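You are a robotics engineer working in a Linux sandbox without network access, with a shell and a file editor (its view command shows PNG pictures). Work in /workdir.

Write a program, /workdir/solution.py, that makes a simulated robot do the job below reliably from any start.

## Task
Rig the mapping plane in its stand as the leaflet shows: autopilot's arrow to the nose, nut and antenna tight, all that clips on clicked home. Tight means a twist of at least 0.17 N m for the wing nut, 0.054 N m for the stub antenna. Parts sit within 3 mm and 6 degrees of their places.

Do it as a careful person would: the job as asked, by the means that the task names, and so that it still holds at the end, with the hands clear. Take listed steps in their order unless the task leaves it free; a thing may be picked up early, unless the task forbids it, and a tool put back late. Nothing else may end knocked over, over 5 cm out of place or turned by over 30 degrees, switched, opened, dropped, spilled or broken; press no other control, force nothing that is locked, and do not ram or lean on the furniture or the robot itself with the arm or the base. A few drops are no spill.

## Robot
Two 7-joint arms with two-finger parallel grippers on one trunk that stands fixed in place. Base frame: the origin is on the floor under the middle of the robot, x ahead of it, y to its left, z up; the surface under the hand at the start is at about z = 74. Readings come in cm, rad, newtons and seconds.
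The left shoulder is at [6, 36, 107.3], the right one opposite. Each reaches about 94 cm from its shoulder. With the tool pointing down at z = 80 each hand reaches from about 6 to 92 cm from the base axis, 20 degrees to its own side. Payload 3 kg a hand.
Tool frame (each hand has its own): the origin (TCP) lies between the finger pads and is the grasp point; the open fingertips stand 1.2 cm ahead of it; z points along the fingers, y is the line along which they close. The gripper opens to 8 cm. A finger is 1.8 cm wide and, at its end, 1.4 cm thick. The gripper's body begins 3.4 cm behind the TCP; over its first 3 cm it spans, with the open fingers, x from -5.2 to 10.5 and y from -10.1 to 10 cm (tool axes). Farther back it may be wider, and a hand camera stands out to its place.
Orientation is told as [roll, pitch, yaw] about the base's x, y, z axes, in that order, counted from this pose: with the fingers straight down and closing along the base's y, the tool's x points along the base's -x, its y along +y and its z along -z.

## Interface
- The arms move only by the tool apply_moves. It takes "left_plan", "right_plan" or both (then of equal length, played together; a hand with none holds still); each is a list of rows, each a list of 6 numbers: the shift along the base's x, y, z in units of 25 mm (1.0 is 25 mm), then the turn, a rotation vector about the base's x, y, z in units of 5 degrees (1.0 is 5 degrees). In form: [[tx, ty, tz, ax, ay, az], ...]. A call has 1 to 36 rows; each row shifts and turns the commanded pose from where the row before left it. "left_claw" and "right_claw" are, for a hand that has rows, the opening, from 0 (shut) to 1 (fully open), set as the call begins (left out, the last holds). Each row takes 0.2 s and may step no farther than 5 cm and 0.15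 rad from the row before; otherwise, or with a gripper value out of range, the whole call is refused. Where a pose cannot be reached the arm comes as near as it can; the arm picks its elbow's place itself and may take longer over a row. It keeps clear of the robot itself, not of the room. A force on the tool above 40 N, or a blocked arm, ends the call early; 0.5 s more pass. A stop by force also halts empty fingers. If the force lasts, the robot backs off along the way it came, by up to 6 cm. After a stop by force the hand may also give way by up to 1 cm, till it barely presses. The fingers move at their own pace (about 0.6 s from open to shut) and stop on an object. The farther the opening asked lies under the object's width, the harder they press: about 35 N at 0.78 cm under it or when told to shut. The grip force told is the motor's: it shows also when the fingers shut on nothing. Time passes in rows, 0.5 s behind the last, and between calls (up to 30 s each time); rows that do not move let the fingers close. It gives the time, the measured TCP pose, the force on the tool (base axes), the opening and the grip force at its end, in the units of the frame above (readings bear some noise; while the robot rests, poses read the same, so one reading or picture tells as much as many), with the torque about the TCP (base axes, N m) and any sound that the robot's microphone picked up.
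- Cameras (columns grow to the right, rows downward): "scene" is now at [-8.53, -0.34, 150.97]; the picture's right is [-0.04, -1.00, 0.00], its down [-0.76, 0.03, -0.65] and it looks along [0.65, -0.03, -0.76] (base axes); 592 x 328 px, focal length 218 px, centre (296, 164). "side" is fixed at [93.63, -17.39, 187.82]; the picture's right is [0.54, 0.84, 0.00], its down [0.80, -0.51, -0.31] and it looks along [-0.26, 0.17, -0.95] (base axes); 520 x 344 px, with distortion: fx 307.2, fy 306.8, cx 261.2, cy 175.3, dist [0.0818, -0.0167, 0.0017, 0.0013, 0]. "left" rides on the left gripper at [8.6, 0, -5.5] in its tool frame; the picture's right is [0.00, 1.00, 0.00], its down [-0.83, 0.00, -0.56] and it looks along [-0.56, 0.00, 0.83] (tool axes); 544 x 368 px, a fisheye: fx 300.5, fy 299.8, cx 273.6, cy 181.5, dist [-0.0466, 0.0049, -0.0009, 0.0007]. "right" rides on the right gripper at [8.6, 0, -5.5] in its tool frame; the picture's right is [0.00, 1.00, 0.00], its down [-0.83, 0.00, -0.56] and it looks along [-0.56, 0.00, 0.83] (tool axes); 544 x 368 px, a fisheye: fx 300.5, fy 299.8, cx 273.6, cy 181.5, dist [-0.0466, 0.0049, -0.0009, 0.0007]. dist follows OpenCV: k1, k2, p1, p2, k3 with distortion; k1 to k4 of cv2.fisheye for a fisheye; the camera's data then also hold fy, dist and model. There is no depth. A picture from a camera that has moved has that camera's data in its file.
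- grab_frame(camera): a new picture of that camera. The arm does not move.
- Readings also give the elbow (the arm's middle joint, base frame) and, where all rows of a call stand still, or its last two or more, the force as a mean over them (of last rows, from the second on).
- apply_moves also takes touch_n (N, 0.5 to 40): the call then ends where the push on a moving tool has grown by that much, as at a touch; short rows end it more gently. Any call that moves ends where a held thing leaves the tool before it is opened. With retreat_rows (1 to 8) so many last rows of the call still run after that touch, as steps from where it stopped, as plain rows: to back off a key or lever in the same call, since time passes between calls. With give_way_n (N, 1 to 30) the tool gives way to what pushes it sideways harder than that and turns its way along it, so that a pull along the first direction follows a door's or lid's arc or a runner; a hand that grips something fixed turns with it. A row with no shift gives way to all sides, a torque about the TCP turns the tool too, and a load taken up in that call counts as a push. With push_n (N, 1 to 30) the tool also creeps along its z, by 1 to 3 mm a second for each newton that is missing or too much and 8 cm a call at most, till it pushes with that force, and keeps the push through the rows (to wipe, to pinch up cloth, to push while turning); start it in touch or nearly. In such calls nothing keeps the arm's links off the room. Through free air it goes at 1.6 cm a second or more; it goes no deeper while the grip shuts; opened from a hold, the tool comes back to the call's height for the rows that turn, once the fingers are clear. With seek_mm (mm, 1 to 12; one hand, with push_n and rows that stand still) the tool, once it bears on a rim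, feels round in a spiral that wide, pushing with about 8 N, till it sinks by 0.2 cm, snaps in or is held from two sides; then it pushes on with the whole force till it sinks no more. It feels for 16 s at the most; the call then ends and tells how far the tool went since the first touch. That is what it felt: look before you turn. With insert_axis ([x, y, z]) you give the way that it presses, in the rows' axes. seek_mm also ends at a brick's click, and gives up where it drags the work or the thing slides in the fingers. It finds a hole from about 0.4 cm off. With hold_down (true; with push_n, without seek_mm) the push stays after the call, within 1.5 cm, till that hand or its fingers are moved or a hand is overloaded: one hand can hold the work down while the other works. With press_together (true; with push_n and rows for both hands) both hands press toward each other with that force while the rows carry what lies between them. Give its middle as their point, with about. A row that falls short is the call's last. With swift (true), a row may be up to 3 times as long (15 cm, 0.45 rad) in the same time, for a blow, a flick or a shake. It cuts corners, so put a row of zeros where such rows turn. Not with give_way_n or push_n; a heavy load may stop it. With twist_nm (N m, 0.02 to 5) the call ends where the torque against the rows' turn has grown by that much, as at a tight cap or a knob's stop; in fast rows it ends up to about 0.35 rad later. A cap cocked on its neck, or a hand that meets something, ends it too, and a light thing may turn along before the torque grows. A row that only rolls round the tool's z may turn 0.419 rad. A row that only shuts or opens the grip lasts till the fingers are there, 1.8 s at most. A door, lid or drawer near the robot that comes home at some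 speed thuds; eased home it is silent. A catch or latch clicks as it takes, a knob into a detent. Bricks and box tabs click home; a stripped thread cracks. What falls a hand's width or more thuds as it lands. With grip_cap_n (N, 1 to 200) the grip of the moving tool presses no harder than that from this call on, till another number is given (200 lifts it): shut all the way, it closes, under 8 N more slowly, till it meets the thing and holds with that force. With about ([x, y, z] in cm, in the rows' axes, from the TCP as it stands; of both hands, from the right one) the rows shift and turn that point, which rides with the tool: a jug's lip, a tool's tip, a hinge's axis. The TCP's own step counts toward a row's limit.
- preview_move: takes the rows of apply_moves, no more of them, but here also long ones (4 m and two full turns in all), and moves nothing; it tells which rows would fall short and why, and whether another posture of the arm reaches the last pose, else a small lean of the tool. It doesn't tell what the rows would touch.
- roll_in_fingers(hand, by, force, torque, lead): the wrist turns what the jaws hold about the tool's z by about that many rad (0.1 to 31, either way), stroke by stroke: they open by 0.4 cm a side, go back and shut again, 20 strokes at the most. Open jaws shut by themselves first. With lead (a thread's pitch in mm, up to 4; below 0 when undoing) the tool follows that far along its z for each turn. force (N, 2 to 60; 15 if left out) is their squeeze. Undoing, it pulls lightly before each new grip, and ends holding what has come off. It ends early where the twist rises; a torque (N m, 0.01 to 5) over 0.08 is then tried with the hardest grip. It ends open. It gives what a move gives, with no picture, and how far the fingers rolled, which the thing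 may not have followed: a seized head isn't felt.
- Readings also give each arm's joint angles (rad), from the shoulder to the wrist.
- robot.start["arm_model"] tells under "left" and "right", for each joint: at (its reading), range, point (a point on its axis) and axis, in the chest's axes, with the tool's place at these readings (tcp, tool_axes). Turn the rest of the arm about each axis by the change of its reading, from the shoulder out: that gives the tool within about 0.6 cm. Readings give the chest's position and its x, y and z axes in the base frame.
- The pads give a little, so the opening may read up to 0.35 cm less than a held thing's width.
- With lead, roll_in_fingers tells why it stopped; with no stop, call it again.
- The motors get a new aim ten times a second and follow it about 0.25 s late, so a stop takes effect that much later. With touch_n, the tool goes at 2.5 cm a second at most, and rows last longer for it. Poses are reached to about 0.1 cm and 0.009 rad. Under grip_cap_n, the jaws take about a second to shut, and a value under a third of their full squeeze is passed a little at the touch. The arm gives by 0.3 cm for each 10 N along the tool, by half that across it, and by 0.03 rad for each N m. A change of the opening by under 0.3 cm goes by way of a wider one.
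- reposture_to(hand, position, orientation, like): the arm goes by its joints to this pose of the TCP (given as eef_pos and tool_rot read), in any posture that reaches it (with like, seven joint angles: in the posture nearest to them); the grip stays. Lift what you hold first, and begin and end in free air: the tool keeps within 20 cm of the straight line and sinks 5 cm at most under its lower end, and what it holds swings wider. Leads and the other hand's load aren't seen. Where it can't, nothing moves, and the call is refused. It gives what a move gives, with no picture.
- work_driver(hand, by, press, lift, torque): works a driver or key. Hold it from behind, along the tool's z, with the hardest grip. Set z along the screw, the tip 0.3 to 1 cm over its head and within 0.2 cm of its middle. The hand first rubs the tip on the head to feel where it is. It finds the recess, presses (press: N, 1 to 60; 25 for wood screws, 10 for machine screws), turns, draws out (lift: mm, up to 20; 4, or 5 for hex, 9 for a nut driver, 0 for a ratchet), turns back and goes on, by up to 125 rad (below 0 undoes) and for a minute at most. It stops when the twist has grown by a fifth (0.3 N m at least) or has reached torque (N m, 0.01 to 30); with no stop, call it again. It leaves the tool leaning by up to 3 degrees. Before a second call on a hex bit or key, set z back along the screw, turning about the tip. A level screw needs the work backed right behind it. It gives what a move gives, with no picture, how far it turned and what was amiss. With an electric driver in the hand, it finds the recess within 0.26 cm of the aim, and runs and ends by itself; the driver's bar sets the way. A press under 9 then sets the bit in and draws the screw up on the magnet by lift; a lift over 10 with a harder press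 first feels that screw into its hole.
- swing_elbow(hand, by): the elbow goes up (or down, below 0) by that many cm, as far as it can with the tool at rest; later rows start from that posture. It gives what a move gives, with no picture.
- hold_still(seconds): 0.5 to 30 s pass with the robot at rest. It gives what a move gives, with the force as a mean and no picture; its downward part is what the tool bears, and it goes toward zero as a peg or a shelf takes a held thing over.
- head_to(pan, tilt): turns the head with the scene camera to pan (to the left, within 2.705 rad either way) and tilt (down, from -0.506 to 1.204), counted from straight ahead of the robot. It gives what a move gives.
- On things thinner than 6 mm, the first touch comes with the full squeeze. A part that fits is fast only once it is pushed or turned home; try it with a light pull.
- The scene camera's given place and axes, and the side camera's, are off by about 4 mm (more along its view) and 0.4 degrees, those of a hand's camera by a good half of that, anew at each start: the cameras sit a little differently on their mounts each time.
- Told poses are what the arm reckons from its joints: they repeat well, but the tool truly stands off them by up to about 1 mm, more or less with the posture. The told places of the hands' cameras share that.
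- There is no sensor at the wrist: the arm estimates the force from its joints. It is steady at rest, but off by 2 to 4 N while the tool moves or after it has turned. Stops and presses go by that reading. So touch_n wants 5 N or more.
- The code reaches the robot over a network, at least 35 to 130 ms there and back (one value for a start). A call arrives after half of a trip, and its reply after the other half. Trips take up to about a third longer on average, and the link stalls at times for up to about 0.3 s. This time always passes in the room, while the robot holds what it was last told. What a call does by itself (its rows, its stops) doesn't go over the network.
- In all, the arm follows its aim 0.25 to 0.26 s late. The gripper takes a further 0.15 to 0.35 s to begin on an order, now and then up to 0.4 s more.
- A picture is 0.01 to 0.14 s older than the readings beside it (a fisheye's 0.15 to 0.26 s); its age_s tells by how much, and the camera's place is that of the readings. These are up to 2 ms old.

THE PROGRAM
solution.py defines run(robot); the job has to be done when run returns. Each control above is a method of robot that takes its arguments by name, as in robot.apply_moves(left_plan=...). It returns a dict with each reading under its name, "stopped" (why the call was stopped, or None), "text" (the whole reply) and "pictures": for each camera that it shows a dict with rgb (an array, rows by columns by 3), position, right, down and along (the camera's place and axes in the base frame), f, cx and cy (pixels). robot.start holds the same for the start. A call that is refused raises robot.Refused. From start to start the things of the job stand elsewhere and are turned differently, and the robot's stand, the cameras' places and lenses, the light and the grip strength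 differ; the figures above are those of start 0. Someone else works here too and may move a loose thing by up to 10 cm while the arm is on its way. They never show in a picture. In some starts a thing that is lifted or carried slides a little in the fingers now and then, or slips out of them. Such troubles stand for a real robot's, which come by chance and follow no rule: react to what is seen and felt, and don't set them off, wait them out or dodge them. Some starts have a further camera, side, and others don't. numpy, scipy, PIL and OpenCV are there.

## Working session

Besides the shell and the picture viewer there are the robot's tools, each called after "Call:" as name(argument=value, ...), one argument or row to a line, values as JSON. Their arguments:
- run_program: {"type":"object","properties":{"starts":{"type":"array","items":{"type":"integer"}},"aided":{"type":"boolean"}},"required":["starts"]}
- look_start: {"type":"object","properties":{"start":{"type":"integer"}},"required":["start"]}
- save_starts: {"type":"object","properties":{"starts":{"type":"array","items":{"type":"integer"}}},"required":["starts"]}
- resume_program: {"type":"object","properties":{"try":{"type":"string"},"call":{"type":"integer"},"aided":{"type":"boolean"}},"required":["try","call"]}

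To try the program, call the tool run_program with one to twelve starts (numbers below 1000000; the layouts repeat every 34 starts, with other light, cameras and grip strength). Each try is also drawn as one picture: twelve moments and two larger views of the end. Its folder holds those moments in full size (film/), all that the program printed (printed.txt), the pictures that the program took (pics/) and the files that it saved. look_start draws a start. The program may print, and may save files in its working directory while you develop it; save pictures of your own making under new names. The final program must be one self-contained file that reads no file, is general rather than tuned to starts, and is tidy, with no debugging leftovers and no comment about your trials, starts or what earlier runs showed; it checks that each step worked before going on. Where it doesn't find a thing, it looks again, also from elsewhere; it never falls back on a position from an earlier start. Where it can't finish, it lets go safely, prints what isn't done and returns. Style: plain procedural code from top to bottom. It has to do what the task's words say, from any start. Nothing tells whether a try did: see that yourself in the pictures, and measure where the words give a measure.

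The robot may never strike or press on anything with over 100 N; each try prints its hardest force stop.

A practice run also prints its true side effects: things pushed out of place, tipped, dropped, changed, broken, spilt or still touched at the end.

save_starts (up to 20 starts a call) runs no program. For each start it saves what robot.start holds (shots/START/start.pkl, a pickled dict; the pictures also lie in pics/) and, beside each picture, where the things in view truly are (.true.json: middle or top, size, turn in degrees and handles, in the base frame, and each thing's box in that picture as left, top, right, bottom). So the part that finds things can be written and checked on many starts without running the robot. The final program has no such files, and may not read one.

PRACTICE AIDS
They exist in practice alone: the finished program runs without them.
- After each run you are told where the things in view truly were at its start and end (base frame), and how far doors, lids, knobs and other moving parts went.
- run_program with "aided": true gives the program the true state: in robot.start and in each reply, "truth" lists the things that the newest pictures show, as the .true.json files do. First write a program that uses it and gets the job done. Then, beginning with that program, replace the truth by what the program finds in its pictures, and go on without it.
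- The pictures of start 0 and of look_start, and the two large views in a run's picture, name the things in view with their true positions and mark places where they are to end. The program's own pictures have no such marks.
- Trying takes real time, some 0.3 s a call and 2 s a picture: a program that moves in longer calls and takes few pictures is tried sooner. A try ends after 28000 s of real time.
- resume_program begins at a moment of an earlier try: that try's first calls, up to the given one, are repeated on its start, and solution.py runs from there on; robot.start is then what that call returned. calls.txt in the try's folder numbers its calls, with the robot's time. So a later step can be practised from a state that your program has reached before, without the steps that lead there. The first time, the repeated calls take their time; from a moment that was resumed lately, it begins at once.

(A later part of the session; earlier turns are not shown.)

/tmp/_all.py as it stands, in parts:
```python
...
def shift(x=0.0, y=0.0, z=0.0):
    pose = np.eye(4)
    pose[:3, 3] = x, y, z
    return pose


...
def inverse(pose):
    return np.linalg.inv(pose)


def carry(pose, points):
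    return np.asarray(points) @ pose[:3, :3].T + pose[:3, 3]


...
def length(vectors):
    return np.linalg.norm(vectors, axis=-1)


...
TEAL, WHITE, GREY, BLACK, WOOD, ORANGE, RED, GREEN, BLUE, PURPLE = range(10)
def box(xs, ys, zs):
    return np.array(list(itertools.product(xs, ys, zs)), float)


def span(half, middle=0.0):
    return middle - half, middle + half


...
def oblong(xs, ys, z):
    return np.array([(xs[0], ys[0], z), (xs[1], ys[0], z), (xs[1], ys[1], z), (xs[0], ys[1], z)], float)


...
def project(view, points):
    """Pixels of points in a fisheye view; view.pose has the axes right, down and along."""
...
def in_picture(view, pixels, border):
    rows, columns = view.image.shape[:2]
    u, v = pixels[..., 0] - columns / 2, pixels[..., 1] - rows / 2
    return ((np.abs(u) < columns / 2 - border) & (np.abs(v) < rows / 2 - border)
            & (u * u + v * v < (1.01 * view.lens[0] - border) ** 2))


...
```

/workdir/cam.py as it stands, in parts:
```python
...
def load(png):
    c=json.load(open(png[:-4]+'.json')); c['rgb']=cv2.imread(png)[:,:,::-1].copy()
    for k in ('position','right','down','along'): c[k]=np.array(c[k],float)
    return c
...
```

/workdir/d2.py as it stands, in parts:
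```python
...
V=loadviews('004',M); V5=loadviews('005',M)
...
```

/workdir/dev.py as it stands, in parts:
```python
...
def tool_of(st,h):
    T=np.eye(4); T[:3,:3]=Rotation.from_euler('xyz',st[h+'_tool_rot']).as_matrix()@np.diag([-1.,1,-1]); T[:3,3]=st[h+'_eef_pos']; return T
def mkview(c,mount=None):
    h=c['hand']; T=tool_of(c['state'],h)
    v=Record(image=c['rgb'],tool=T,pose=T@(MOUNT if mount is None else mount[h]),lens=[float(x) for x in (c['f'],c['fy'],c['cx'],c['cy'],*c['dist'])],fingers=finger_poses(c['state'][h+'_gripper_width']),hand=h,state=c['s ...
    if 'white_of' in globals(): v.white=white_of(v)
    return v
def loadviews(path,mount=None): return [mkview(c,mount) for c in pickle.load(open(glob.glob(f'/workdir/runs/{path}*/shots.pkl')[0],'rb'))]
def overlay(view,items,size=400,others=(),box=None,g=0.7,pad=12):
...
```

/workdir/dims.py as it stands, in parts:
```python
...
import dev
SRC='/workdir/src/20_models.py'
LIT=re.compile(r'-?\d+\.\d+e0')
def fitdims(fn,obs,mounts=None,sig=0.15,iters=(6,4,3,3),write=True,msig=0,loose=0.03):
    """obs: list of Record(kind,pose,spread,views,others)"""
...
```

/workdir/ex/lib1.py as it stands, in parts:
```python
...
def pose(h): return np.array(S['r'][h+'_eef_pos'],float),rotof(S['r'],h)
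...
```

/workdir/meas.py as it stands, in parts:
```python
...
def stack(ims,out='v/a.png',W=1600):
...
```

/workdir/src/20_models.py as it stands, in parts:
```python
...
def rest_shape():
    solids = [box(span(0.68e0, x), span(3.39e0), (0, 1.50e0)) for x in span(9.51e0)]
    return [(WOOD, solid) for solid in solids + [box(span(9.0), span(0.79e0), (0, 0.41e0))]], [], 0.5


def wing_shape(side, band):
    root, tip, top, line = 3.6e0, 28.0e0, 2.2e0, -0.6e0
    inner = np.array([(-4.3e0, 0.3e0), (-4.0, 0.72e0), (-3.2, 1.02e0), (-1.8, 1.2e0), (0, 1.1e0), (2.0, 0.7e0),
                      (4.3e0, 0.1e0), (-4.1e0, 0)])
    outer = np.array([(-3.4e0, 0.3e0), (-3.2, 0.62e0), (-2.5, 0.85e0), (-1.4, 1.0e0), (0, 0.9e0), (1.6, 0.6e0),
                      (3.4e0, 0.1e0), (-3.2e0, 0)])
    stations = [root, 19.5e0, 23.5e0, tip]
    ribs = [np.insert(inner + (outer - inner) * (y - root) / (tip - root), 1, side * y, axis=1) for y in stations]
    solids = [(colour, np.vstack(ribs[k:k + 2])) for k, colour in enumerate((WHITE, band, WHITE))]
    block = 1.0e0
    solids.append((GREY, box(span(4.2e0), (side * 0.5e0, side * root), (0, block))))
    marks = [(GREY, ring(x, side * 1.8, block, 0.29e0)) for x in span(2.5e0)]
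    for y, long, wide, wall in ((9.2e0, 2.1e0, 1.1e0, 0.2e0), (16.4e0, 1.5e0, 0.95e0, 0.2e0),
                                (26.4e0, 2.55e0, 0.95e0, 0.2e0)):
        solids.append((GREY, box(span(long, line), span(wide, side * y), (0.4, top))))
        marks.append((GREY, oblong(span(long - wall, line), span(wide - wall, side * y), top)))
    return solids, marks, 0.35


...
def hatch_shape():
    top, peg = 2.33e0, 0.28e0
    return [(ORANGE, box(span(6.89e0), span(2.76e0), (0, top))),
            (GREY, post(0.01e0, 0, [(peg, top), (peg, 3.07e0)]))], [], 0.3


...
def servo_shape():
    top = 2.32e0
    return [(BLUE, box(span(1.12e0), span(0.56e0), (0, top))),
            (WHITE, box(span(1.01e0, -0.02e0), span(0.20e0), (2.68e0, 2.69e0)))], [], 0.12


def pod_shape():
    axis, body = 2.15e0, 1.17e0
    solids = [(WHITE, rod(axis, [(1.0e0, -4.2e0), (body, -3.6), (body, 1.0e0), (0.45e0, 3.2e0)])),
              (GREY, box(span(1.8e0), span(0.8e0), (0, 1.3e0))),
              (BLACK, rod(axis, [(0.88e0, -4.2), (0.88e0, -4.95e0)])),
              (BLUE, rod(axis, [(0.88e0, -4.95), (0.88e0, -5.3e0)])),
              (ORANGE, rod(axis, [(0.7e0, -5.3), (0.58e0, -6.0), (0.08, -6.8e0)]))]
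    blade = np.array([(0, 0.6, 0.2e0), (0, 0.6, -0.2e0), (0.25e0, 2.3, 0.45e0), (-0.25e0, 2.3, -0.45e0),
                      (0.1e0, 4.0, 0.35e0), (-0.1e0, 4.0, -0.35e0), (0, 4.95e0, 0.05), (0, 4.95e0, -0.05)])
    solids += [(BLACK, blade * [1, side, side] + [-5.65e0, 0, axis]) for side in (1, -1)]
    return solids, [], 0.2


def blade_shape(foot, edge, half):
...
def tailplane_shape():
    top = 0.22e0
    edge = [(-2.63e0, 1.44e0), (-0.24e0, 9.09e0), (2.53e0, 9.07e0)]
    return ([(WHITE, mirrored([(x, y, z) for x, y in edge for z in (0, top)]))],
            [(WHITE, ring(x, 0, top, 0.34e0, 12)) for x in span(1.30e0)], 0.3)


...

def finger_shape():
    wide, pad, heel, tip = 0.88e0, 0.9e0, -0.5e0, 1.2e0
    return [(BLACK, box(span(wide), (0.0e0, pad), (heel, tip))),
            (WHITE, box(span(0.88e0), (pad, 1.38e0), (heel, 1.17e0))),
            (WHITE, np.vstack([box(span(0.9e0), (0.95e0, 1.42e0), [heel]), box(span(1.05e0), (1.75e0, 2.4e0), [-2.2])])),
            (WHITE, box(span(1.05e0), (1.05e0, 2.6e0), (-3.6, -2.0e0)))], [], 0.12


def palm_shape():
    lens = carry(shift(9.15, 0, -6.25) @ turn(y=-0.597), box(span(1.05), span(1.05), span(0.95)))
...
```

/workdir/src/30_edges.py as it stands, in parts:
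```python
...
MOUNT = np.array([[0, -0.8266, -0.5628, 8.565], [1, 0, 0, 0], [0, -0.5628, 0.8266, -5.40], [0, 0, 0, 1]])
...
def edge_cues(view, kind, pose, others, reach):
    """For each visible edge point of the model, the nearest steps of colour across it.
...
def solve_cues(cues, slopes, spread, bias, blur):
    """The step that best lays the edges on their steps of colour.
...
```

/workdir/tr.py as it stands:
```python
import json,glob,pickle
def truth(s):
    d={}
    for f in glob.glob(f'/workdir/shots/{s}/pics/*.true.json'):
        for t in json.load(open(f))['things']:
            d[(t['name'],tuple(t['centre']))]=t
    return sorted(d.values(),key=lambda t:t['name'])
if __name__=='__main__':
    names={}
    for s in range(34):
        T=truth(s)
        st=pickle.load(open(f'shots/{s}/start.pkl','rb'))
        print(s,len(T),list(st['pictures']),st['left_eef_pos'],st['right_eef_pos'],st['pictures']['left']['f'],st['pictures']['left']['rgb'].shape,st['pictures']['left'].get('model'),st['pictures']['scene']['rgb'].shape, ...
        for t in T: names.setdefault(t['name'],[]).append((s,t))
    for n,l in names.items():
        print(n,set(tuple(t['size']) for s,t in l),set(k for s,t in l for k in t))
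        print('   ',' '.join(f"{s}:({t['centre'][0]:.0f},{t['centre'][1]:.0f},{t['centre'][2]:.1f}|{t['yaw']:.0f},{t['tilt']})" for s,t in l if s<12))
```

View /workdir/start0/pics/000_scene.png

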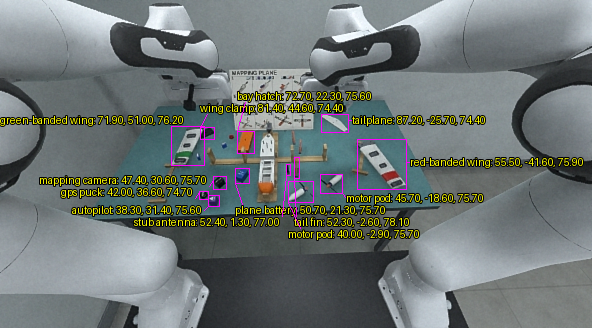

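View /workdir/start0/pics/000_side.png

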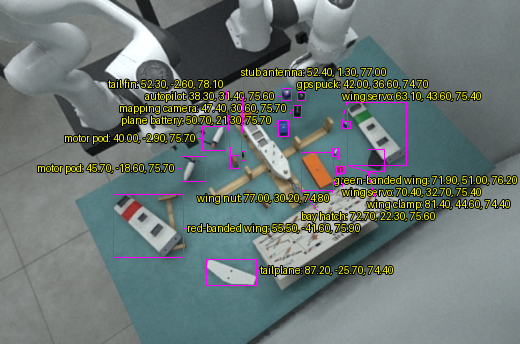

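```bash
cd /workdir && python - <<'E'
import re
p='src/20_models.py'; t=open(p).read()
t=t.replace("""    top = 0.22e0
    edge = [(-2.63e0, 1.44e0), (-0.24e0, 9.09e0), (2.53e0, 9.07e0)]""","""    top = 0.8
    edge = [(-2.5e0, 1.4e0), (-0.1e0, 8.8), (2.5e0, 8.8)]""").replace("for x in span(1.30e0)], 0.3)","for x in span(1.25)], 0.3)")
t=t.replace("(2.68e0, 2.69e0)","(2.55, 2.7)").replace("(peg, 3.07e0)","(peg, 3.3)")
t=t.replace("for x in span(9.51e0)]","for x in span(9.0e0)]")
open(p,'w').write(t)
E
python - <<'E'
import sys; sys.path.insert(0,'/workdir')
from tr import *
import collections
d={}
for s in range(34):
    for t in truth(s): d.setdefault(t['name'],set()).add(tuple(t['size']))
for k,v in d.items(): print(k,v)
print(truth(0)[0])
E
python d2.py wing
```

```text
autopilot {(3.0, 2.8, 3.3)}
bay hatch {(5.6, 13.8, 3.3)}
gps puck {(3.2, 3.2, 1.4)}
green-banded wing {(27.5, 8.8, 2.2)}
mapping camera {(3.6, 3.0, 3.4)}
motor pod {(10.0, 9.9, 3.4)}
plane battery {(3.2, 5.2, 3.4)}
red-banded wing {(27.5, 8.8, 2.2)}
stub antenna {(1.7, 1.7, 6.0)}
tail fin {(1.8, 5.3, 8.2)}
tailplane {(17.6, 5.0, 0.8)}
wing clamp {(5.4, 7.6, 0.8)}
wing nut {(2.5, 2.5, 1.5)}
wing servo {(1.2, 2.3, 2.7)}
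winglet {(1.2, 4.7, 5.5)}
{'name': 'autopilot', 'centre': [38.3, 31.4, 75.6], 'size': [3.0, 2.8, 3.3], 'yaw': 179.0, 'tilt': 0, 'foot_top_z': [74.0, 77.3], 'box': [288, -61, 318, -35]}
wing_shape views 11 view offsets rms [0.02  0.008 0.011]
   3.6>3.19 28>27.96 2.2>2.10 -0.6>-0.61 -4.3>-4.42 0.3>0.27 0.72>0.87 1.02>1.09 1.2>1.27 1.1>1.11 0.7>0.77 4.3>4.41 0.1>0.10 -4.1>-4.07 -3.4>-3.21 0.3>0.21 0.62>0.38 0.85>0.82 1>0.96 0.9>0.89 0.6>0.61 3.4>3.58 0.1>0.11 -3.2>-3.09 19.5>19.96 23.5>23.94 1>1.12 4.2>4.20 0.5>0.48 0.29>0.31 2.5>2.50 9.2>9.18 2.1>2.13 1.1>1.14 0.2>0.21 16.4>16.45 1.5>1.48 0.95>0.94 0.2>0.21 26.4>26.43 2.55>2.34 0.95>0.84 0.2>0.01
   pose [86.074 50.736 74.572] [ 2.409  1.717 89.202]
   pose [ 69.06  -37.151  75.673] [  3.354  -2.454 -71.615]
```

View /workdir/v/a.png

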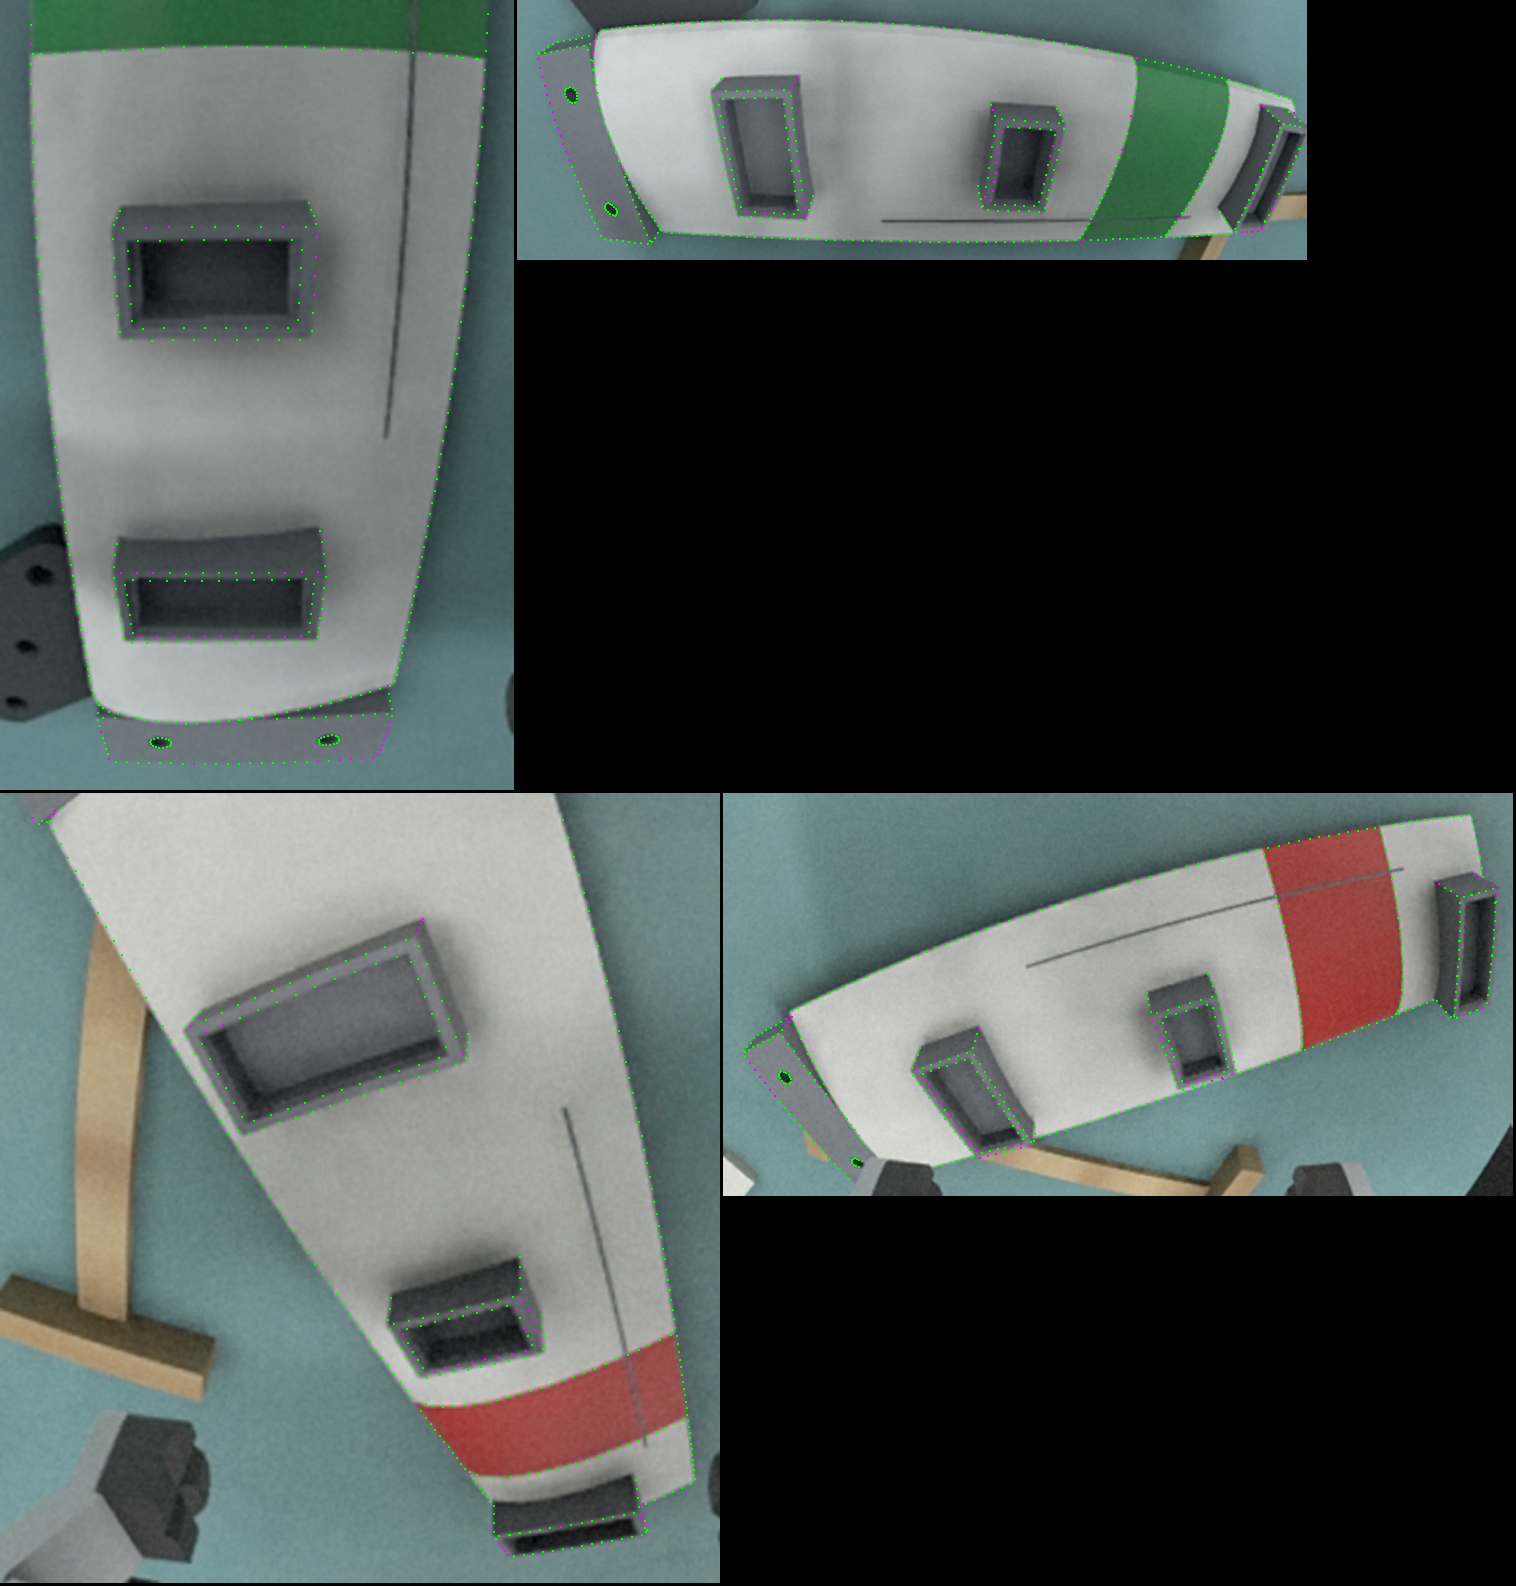

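View /workdir/v/leaf1.png

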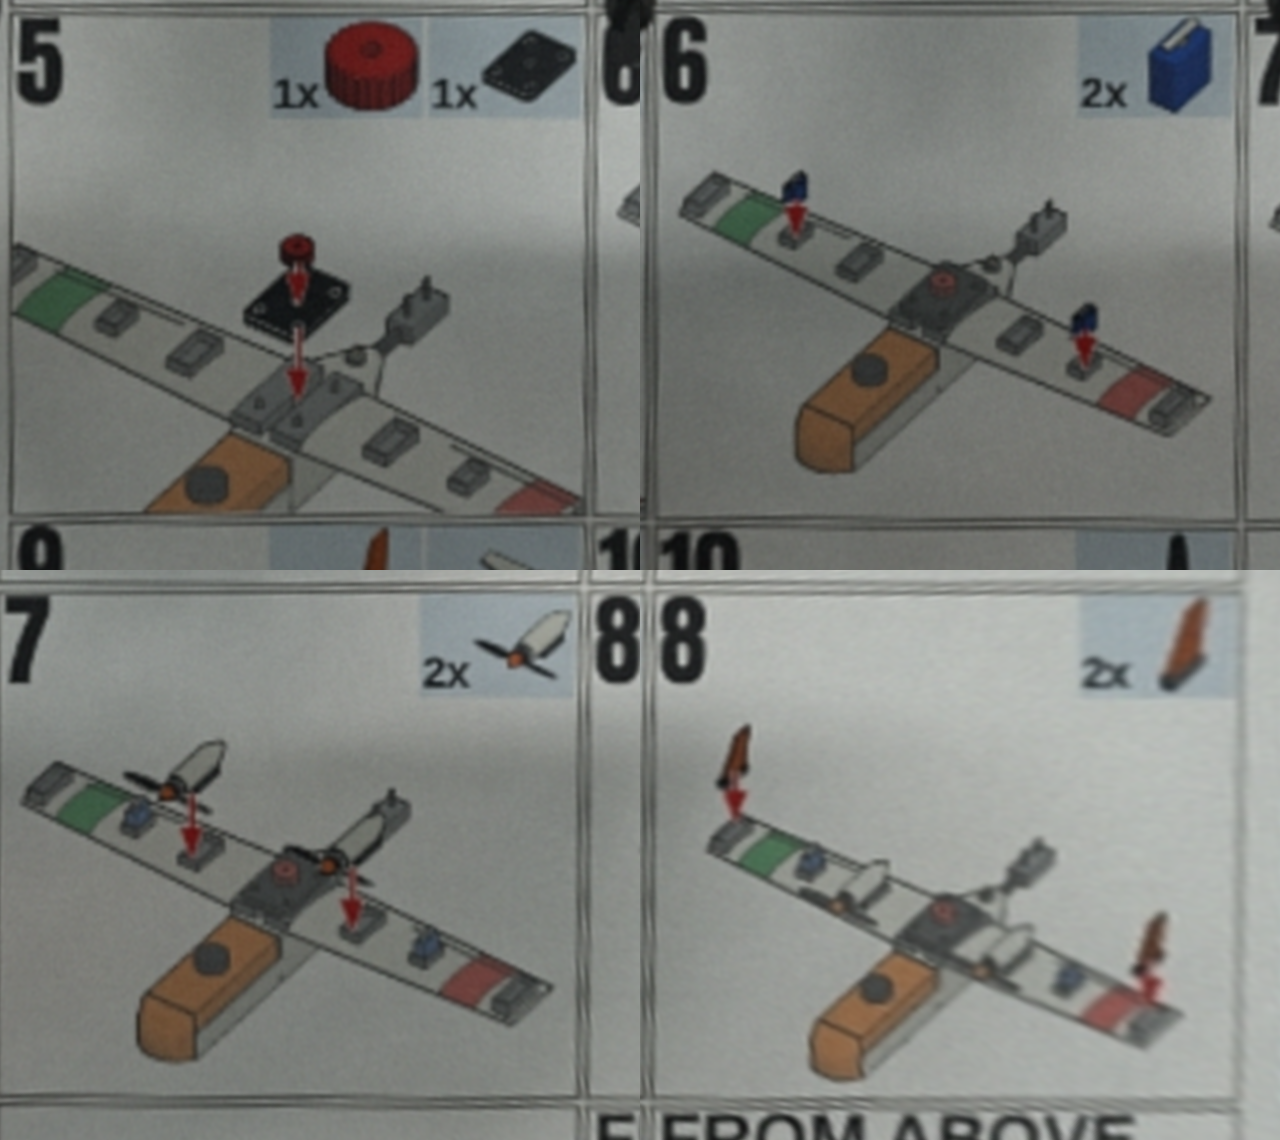

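```bash
cd /workdir && python - <<'E'
p='src/20_models.py'; t=open(p).read()
a=t.index("    for y, long, wide, wall in"); b=t.index("    return solids, marks, 0.35")
t=t[:a]+"""    wall, gap = 0.33e0, 0.13e0
    for y, long, wide in ((9.2e0, 1.8, 0.8), (16.47e0, 1.15, 0.6), (26.5e0, 2.0, 0.6)):
        solids.append((GREY, box(span(long + wall, line), span(wide + wall, side * y), (0.4, top))))
        marks.append((GREY, oblong(span(long + gap, line), span(wide + gap, side * y), top)))
"""+t[b:]
open(p,'w').write(t)
E
python d2.py wing; python d2.py pod; python - <<'E'
from dev import *
import shutil
a=cv2.imread('v/a.png')[:,:,::-1]
M,F=pickle.load(open('m0.pkl','rb')); V=loadviews('004',M); W=pickle.load(open('w0.pkl','rb'))
ims=[cv2.resize(a,None,fx=.8,fy=.8)]
for k,p in W:
    if k.endswith('wing'):
        c=carry(p,[-.6,26.5*(1 if k[0]=='g' else -1),2]); d=[length(v.pose[:3,3]-c)+(0 if in_picture(v,project(v,c),40) else 100) for v in V]
        for j in np.argsort(d)[:2]:
            u=project(V[j],c).astype(int); r=int(1000/d[j]); print(j,d[j])
            if d[j]<100: ims.append(overlay(V[j],[(k,p)],310,box=(max(u[0]-r,0),max(u[1]-r,0),u[0]+r,u[1]+r)))
stack(ims,W=1300)
E
```

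```text
wing_shape views 11 view offsets rms [0.019 0.009 0.013]
   3.19>3.20 27.96>27.99 2.1>2.11 -0.61>-0.60 -4.42>-4.42 0.27>0.28 0.87>0.90 1.09>1.10 1.27>1.29 1.11>1.12 0.77>0.79 4.41>4.42 0.1>0.11 -4.07>-4.07 -3.21>-3.19 0.21>0.19 0.38>0.33 0.82>0.82 0.96>0.96 0.89>0.90 0.61>0.62 3.58>3.60 0.11>0.11 -3.09>-3.05 19.96>19.99 23.94>23.97 1.12>1.14 4.2>4.20 0.48>0.49 0.31>0.31 2.5>2.50 0.33>0.34 0.13>0.12 9.2>9.20 16.47>16.48 26.5>26.57
   pose [86.095 50.733 74.544] [ 2.454  1.761 89.238]
   pose [ 69.085 -37.139  75.645] [  3.32   -2.425 -71.658]
pod_shape views 16 view offsets rms [0.018 0.021 0.018]
   2.15>2.12 1.17>1.20 1>1.04 -4.2>-4.17 1>1.04 0.45>0.39 3.2>3.05 1.8>1.62 0.8>0.77 1.3>1.18 0.88>1.02 0.88>0.91 -4.95>-4.99 0.88>0.94 0.88>0.91 -5.3>-5.36 0.7>0.75 0.58>0.62 -6.8>-6.81 0.2>0.28 -0.2>-0.35 0.25>0.18 0.45>0.56 -0.25>-0.17 -0.45>-0.56 0.1>0.07 0.35>0.43 -0.1>-0.08 -0.35>-0.42 4.95>5.12 4.95>5.10 -5.65>-5.64
   pose [38.94  -1.357 73.954] [  0.046   0.045 124.716]
   pose [ 46.964 -19.966  73.953] [  0.067  -0.054 -49.914]
   pose [ 53.778 -15.096 101.633] [-0.361 -0.055 -0.111]
   pose [ 51.972  -8.09  101.609] [ 0.112  0.129 89.757]
43 10.333622472052785
45 13.29996824648257
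59 17.455440930300934
60 23.699497166515666
```

View /workdir/v/a.png

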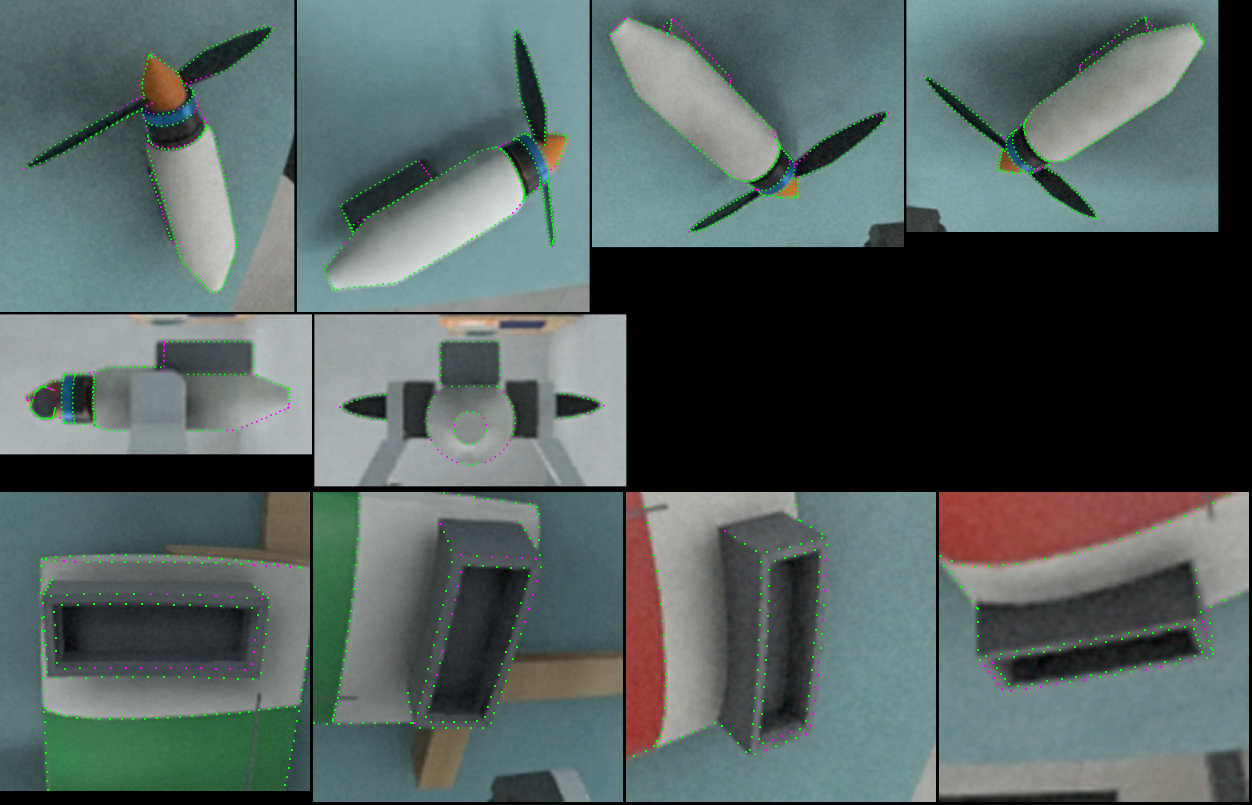

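```bash
cd /workdir && python - <<'E'
p='src/20_models.py'; t=open(p).read()
a=t.index("    wall, gap ="); b=t.index("    return solids, marks, 0.35")
t=t[:a]+"""    wall, gap = 0.33e0, 0.12e0
    for x, y, long, wide in ((-0.6e0, 9.2e0, 1.8, 0.8), (-0.6e0, 16.47e0, 1.15, 0.6), (-0.75e0, 26.57e0, 2.0e0, 0.6)):
        solids.append((GREY, box(span(long + wall, x), span(wide + wall, side * y), (0.4, top))))
        marks.append((GREY, oblong(span(long + gap, x), span(wide + gap, side * y), top)))
"""+t[b:]
t=t.replace("root, tip, top, line = 3.20e0, 27.99e0, 2.11e0, -0.60e0","root, tip, top = 3.20e0, 27.99e0, 2.11e0")
t=t.replace("(GREY, box(span(1.62e0), span(0.77e0)","(GREY, box((-1.92e0, 1.62e0), span(0.77e0)")
open(p,'w').write(t)
E
python d2.py wing; python d2.py pod; python - <<'E'
from dev import *
M,F=pickle.load(open('m0.pkl','rb')); V=loadviews('004',M); W=pickle.load(open('w0.pkl','rb'))
ims=[]
for k,p in W:
    if k.endswith('wing'):
        c=carry(p,[-.6,26.5*(1 if k[0]=='g' else -1),2]); d=[length(v.pose[:3,3]-c)+(0 if in_picture(v,project(v,c),40) else 100) for v in V]
        for j in np.argsort(d)[:2]:
            u=project(V[j],c).astype(int); r=int(1000/d[j])
            if d[j]<100: ims.append(overlay(V[j],[(k,p)],310,box=(max(u[0]-r,0),max(u[1]-r,0),u[0]+r,u[1]+r)))
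V=loadviews('006_start1')
for i in (0,2,6,10):
    v=V[i]; ims.append(cv2.resize(gam(v.image[230:,72:472]),None,fx=1.6,fy=1.6,interpolation=cv2.INTER_CUBIC))
V=loadviews('005',M)
for i in (1,2,4,5):
    v=V[i]; T=tool_of(v.state,'left'); u=project(v,T[:3,3]).astype(int); r=70 if i<4 else 120
    ims.append(cv2.resize(gam(v.image[max(u[1]-r,0):u[1]+r,u[0]-r:u[0]+r]),None,fx=155/r,fy=155/r,interpolation=cv2.INTER_CUBIC))
stack(ims,W=1300)
E
```

```text
wing_shape views 11 view offsets rms [0.019 0.009 0.013]
   3.2>3.20 27.99>28.00 2.11>2.12 -4.42>-4.42 0.28>0.29 0.9>0.91 1.1>1.11 1.29>1.30 1.12>1.13 0.79>0.80 4.42>4.42 0.11>0.12 -4.07>-4.07 -3.19>-3.20 0.19>0.19 0.33>0.35 0.82>0.82 0.96>0.97 0.9>0.90 0.62>0.63 3.6>3.59 0.11>0.12 -3.05>-3.04 19.99>19.99 23.97>23.97 1.14>1.14 4.2>4.20 0.49>0.49 0.31>0.31 2.5>2.50 0.33>0.34 0.12>0.12 -0.6>-0.60 9.2>9.21 -0.6>-0.61 16.47>16.49 -0.75>-0.61 26.57>26.57 2>1.99
   pose [86.101 50.731 74.535] [ 2.461  1.782 89.218]
   pose [ 69.09  -37.134  75.636] [  3.312  -2.408 -71.63 ]
pod_shape views 16 view offsets rms [0.019 0.02  0.018]
   2.12>2.12 1.2>1.20 1.04>1.04 -4.17>-4.17 1.04>1.04 0.39>0.39 3.05>3.04 -1.92>-1.91 1.62>1.61 0.77>0.77 1.18>1.18 1.02>1.03 0.91>0.87 -4.99>-4.98 0.94>0.95 0.91>0.92 -5.36>-5.36 0.75>0.76 0.62>0.62 -6.81>-6.82 0.28>0.29 -0.35>-0.36 0.18>0.18 0.56>0.56 -0.17>-0.17 -0.56>-0.56 0.07>0.06 0.43>0.42 -0.08>-0.08 -0.42>-0.42 5.12>5.20 5.1>5.19 -5.64>-5.64
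   pose [38.939 -1.354 73.95 ] [  0.021   0.017 124.704]
   pose [ 46.967 -19.968  73.938] [  0.07   -0.067 -49.914]
   pose [ 53.778 -15.094 101.63 ] [-0.394 -0.061 -0.218]
   pose [ 51.972  -8.098 101.607] [ 0.104  0.114 89.757]
```

View /workdir/v/a.png

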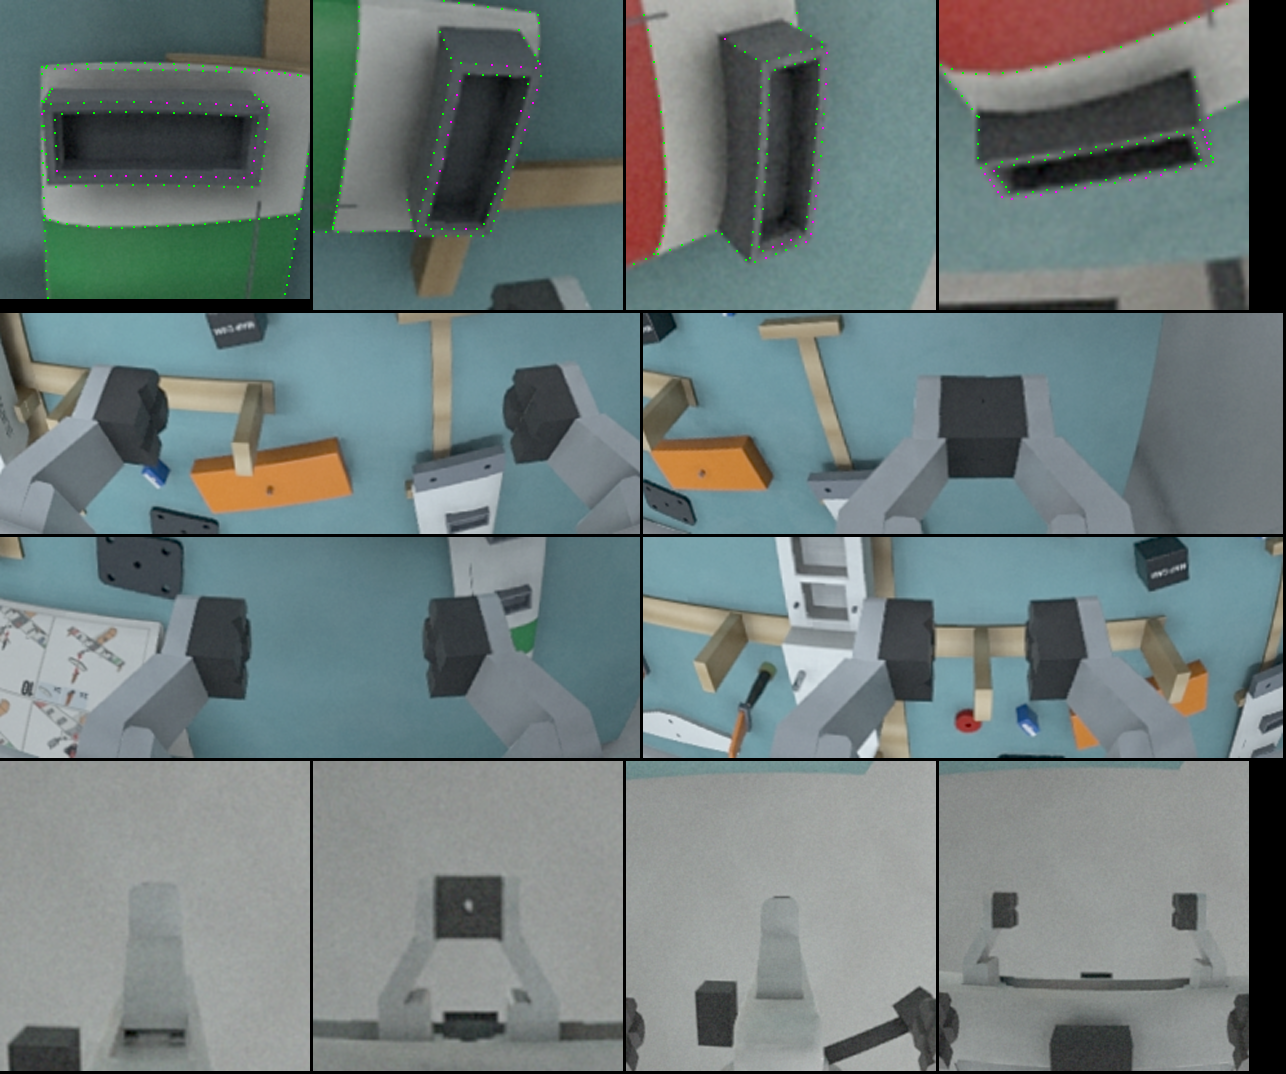

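```bash
cd /workdir && python - <<'E'
p='src/20_models.py'; t=open(p).read()
def rep(fn,new):
    global t
    a=t.index('def '+fn+'('); b=t.index('\n\n\n',a); t=t[:a]+new.strip('\n')+t[b:]
rep('pod_shape','''
def pod_shape():
    axis, body = 2.17, 1.2
    solids = [(WHITE, rod(axis, [(1.04, -4.02), (body, -3.45), (body, 1.19), (0.39, 3.19)])),
              (GREY, box(span(1.76), span(0.77), (0, 1.2))),
              (BLACK, rod(axis, [(0.93, -4.05), (0.93, -4.83)])),
              (BLUE, rod(axis, [(0.93, -4.8), (0.93, -5.21)])),
              (ORANGE, rod(axis, [(0.76, -5.15), (0.62, -5.85), (0.08, -6.67)]))]
    blade = np.array([(0, 0.6, 0.3), (0, 0.6, -0.3), (0.18, 2.3, 0.56), (-0.18, 2.3, -0.56),
                      (0.07, 4.0, 0.42), (-0.07, 4.0, -0.42), (0, 5.05, 0.08), (0, 5.05, -0.08)])
    solids += [(BLACK, blade * [1, side, side] + [-5.49, 0, axis]) for side in (1, -1)]
    return solids, [], 0.2
''')
rep('finger_shape','''
def finger_shape():
    pad, heel, tip = 0.9e0, -0.5e0, 1.2e0
    outline = [(side * x, z) for x, z in ((0.88e0, heel), (0.88e0, 0.9e0), (0.6e0, tip)) for side in (1, -1)]
    return [(BLACK, np.array([(x, y, z) for x, z in outline for y in (0.05e0, pad)])),
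            (WHITE, np.array([(x, y, z) for x, z in outline for y in (pad, 1.38e0)])),
            (WHITE, np.vstack([box(span(0.9e0), (0.8e0, 1.42e0), [heel]), box(span(1.05e0), (1.75e0, 2.4e0), [-2.2])])),
            (WHITE, box(span(1.05), (1.05e0, 2.6e0), (-3.6, -2.3e0)))], [], 0.12
''')
open(p,'w').write(t)
open('src/30_edges.py','a').write('''

def fit_mount(views, mount):
    """Where the camera really sits on its hand, from the finger pads in its own pictures."""
    moved = np.zeros(3)
    for reach in (20, 12, 6, 3, 3):
        cues = []
        for view in views:
            own = Record(**{**vars(view), "tool": SAME, "pose": shift(*moved) @ mount, "fingers": []})
            for finger, other in (view.fingers, view.fingers[::-1]):
                cues.append(edge_cues(own, "finger", finger, [("finger", other)], reach))
        cues = [cue for cue in cues if cue]
        for cue in cues:
            cue.weight = cue.weight * (cue.points[:, 2] > -1.5)
        moved += solve_cues(cues, -np.vstack([cue.pull for cue in cues]), [0.3] * 3, moved, reach / 2.5)[0]
    return shift(*moved) @ mount
''')
E
cat > d3.py <<'E'
from dims import *
M0,F=pickle.load(open('m0.pkl','rb'))
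sets=[[v for v in loadviews(f'006_start{s}') if v.hand==h] for s in (1,2,3,4) for h in('left','right')]
S=[]
for s in range(34):
    st=pickle.load(open(f'shots/{s}/start.pkl','rb'))
    for h in('left','right'):
        c=st['pictures'][h]; v=mkview(dict(c,hand=h,state=st)); P=np.eye(4); P[:3]=np.array([c[k] for k in('right','down','along','position')]).T; v.told=inverse(v.tool)@P; S.append(v)
print(np.mean([v.told for v in S],0)[:3],np.std([v.told for v in S],0)[:3])
for it in range(2):
    obs=[]
    for vs in sets:
        m=fit_mount(vs,MOUNT)
        if it: print((m-MOUNT)[:3,3],'single sd',np.std([fit_mount([v],m)[:3,3] for v in vs],0))
        for v in vs:
            own=Record(**{**vars(v),'tool':SAME,'pose':m,'fingers':[]})
            for f,o in (v.fingers,v.fingers[::-1]): obs.append(Record(kind='finger',pose=f,spread=[1e-4]*6,views=[own],others=[('finger',o)]))
    if len(sys.argv)>1: fitdims('finger_shape',obs[::1][:64],sig=0.03,iters=(5,3,3),loose=0.01)
d=np.array([(fit_mount([v],MOUNT)-MOUNT)[:3,3] for v in S]); print('mean',d.mean(0),np.median(d,0),'sd',(d@MOUNT[:3,:3]).std(0),abs(d).max(0))
V=loadviews('005')+loadviews('004')
for h in M0: print(h,(M0[h]-MOUNT)[:3,3],(fit_mount([v for v in V if v.hand==h and 'held' not in v.tag][::4],MOUNT)-MOUNT)[:3,3])
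stack([overlay(o.views[0],[('finger',o.pose)],310,o.others) for o in obs[:8]],W=1300)
E
python d3.py fit | grep -v pose
```

```text
[[ 0.    -0.827 -0.562  8.564]
 [ 1.     0.     0.    -0.002]
 [ 0.    -0.562  0.827 -5.402]] [[0.001 0.001 0.001 0.038]
 [0.    0.001 0.001 0.037]
 [0.001 0.001 0.001 0.017]]
finger_shape views 64 view offsets rms [0.006 0.025 0.006]
   0.9>0.89 -0.5>-0.52 1.2>1.20 0.88>0.87 0.88>0.87 0.9>0.93 0.6>0.61 0.05>-0.02 1.38>1.38 0.9>0.86 0.8>0.75 1.42>1.50 1.05>1.04 1.75>1.69 2.4>2.46 1.05>1.11 2.6>2.45 -2.3>-2.28
[-0.126 -0.316  0.271] single sd [0.202 0.008 0.12 ]
[-0.211 -0.065 -0.155] single sd [0.196 0.002 0.128]
[-0.337 -0.031  0.072] single sd [0.212 0.002 0.136]
[ 0.031 -0.049 -0.001] single sd [0.22  0.002 0.134]
[-0.133  0.065  0.006] single sd [0.193 0.003 0.123]
[-0.477  0.198  0.376] single sd [0.193 0.006 0.116]
[-0.004  0.018 -0.249] single sd [0.195 0.004 0.134]
[-0.085 -0.307  0.188] single sd [0.192 0.007 0.118]
finger_shape views 64 view offsets rms [0.006 0.023 0.006]
   0.89>0.88 -0.52>-0.51 1.2>1.20 0.87>0.86 0.87>0.86 0.93>0.94 0.61>0.61 -0.02>-0.03 1.38>1.37 0.86>0.86 0.75>0.74 1.5>1.49 1.04>1.03 1.69>1.68 2.46>2.45 1.11>1.10 2.45>2.43 -2.28>-2.27
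mean [-0.138  0.009  0.064] [-0.128  0.02   0.062] sd [0.148 0.133 0.266] [0.522 0.364 0.654]
left [-0.057  0.003  0.159] [-0.145 -0.053  0.222]
right [-0.079  0.323  0.188] [-0.154  0.289  0.15 ]
```

View /workdir/v/a.png

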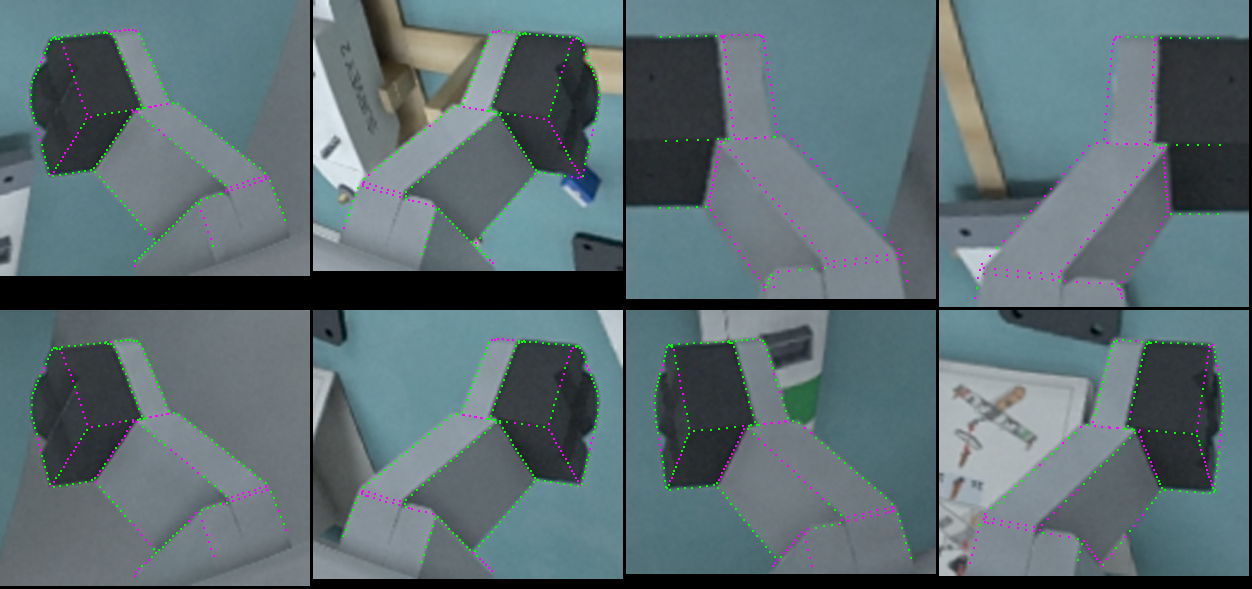

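```bash
cd /workdir && sed -i "s/if v.hand==h\] for s in/if v.hand==h and v.fingers[0][1,3]>.2] for s in/; s/if v.hand==h and 'held' not in v.tag/if v.hand==h and v.fingers[0][1,3]>.2 and 'held' not in v.tag/; s/obs\[::1\]\[:64\]/obs/" d3.py && python d3.py fit | grep -v pose | tail -13;  python d3.py fit | grep -v pose | tail -5
```

```text
[-0.144 -0.315  0.285] single sd [0.034 0.002 0.021]
[-0.229 -0.065 -0.14 ] single sd [0.037 0.002 0.023]
[-0.354 -0.031  0.086] single sd [0.036 0.002 0.023]
[ 0.014 -0.049  0.011] single sd [0.041 0.001 0.025]
[-0.15   0.066  0.02 ] single sd [0.036 0.002 0.023]
[-0.495  0.198  0.389] single sd [0.046 0.    0.027]
[-0.022  0.017 -0.234] single sd [0.039 0.004 0.028]
[-0.103 -0.305  0.2  ] single sd [0.034 0.007 0.018]
finger_shape views 80 view offsets rms [0.006 0.009 0.007]
   0.9>0.90 -0.51>-0.51 1.2>1.20 0.85>0.85 0.82>0.82 0.97>0.97 0.61>0.61 -0.03>-0.03 1.39>1.39 0.86>0.86 0.75>0.76 1.5>1.50 1.03>1.03 1.69>1.69 2.46>2.47 1.1>1.10 2.43>2.44 -2.26>-2.26
mean [-0.124  0.008  0.059] [-0.115  0.02   0.058] sd [0.148 0.133 0.267] [0.509 0.364 0.649]
left [-0.057  0.003  0.159] [-0.131 -0.053  0.22 ]
right [-0.079  0.323  0.188] [-0.14   0.29   0.145]
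finger_shape views 80 view offsets rms [0.006 0.008 0.007]
   0.91>0.91 -0.51>-0.51 1.2>1.20 0.85>0.85 0.82>0.82 0.97>0.98 0.61>0.61 -0.03>-0.02 1.4>1.40 0.86>0.86 0.76>0.76 1.5>1.51 1.03>1.03 1.69>1.70 2.47>2.47 1.1>1.11 2.44>2.45 -2.27>-2.27
mean [-0.113  0.008  0.053] [-0.104  0.02   0.052] sd [0.148 0.133 0.267] [0.499 0.364 0.644]
left [-0.057  0.003  0.159] [-0.12  -0.053  0.214]
right [-0.079  0.323  0.188] [-0.129  0.29   0.139]
```

```bash
cd /workdir && python - <<'E'
from dev import *
for run in ('006_start1','006_start2','005','004'):
    V=loadviews(run)
    for h in('left','right'):
        vs=[v for v in V if v.hand==h and v.fingers[0][1,3]>.2 and 'held' not in v.tag]
        m=fit_mount(vs[:5],MOUNT); seen={}
        for v in vs: seen.setdefault(v.state[h+'_gripper_width'],v)
        print(run,h,' '.join(f"{w}:{(fit_mount([v],m)-MOUNT)[0,3]:.3f}" for w,v in sorted(seen.items())))
E
```

```text
006_start1 left 2.04:-0.175 3.96:-0.143 7.95:-0.117 8.01:-0.109
006_start1 right 1.98:-0.251 3.99:-0.255 8.01:-0.197
006_start2 left 2.03:-0.392 4.0:-0.357 8.0:-0.326
006_start2 right 1.96:-0.033 3.98:0.008 7.98:0.048 8.0:0.047
005 left 3.03:-0.170 3.99:-0.152 4.5:-0.148 5.03:-0.138 7.46:-0.121 7.54:-0.119
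005 right 2.5:-0.194 2.53:-0.212 4.46:-0.161 4.5:-0.158 8.0:-0.126
004 left 8.0:-0.118
004 right 8.0:-0.133
```

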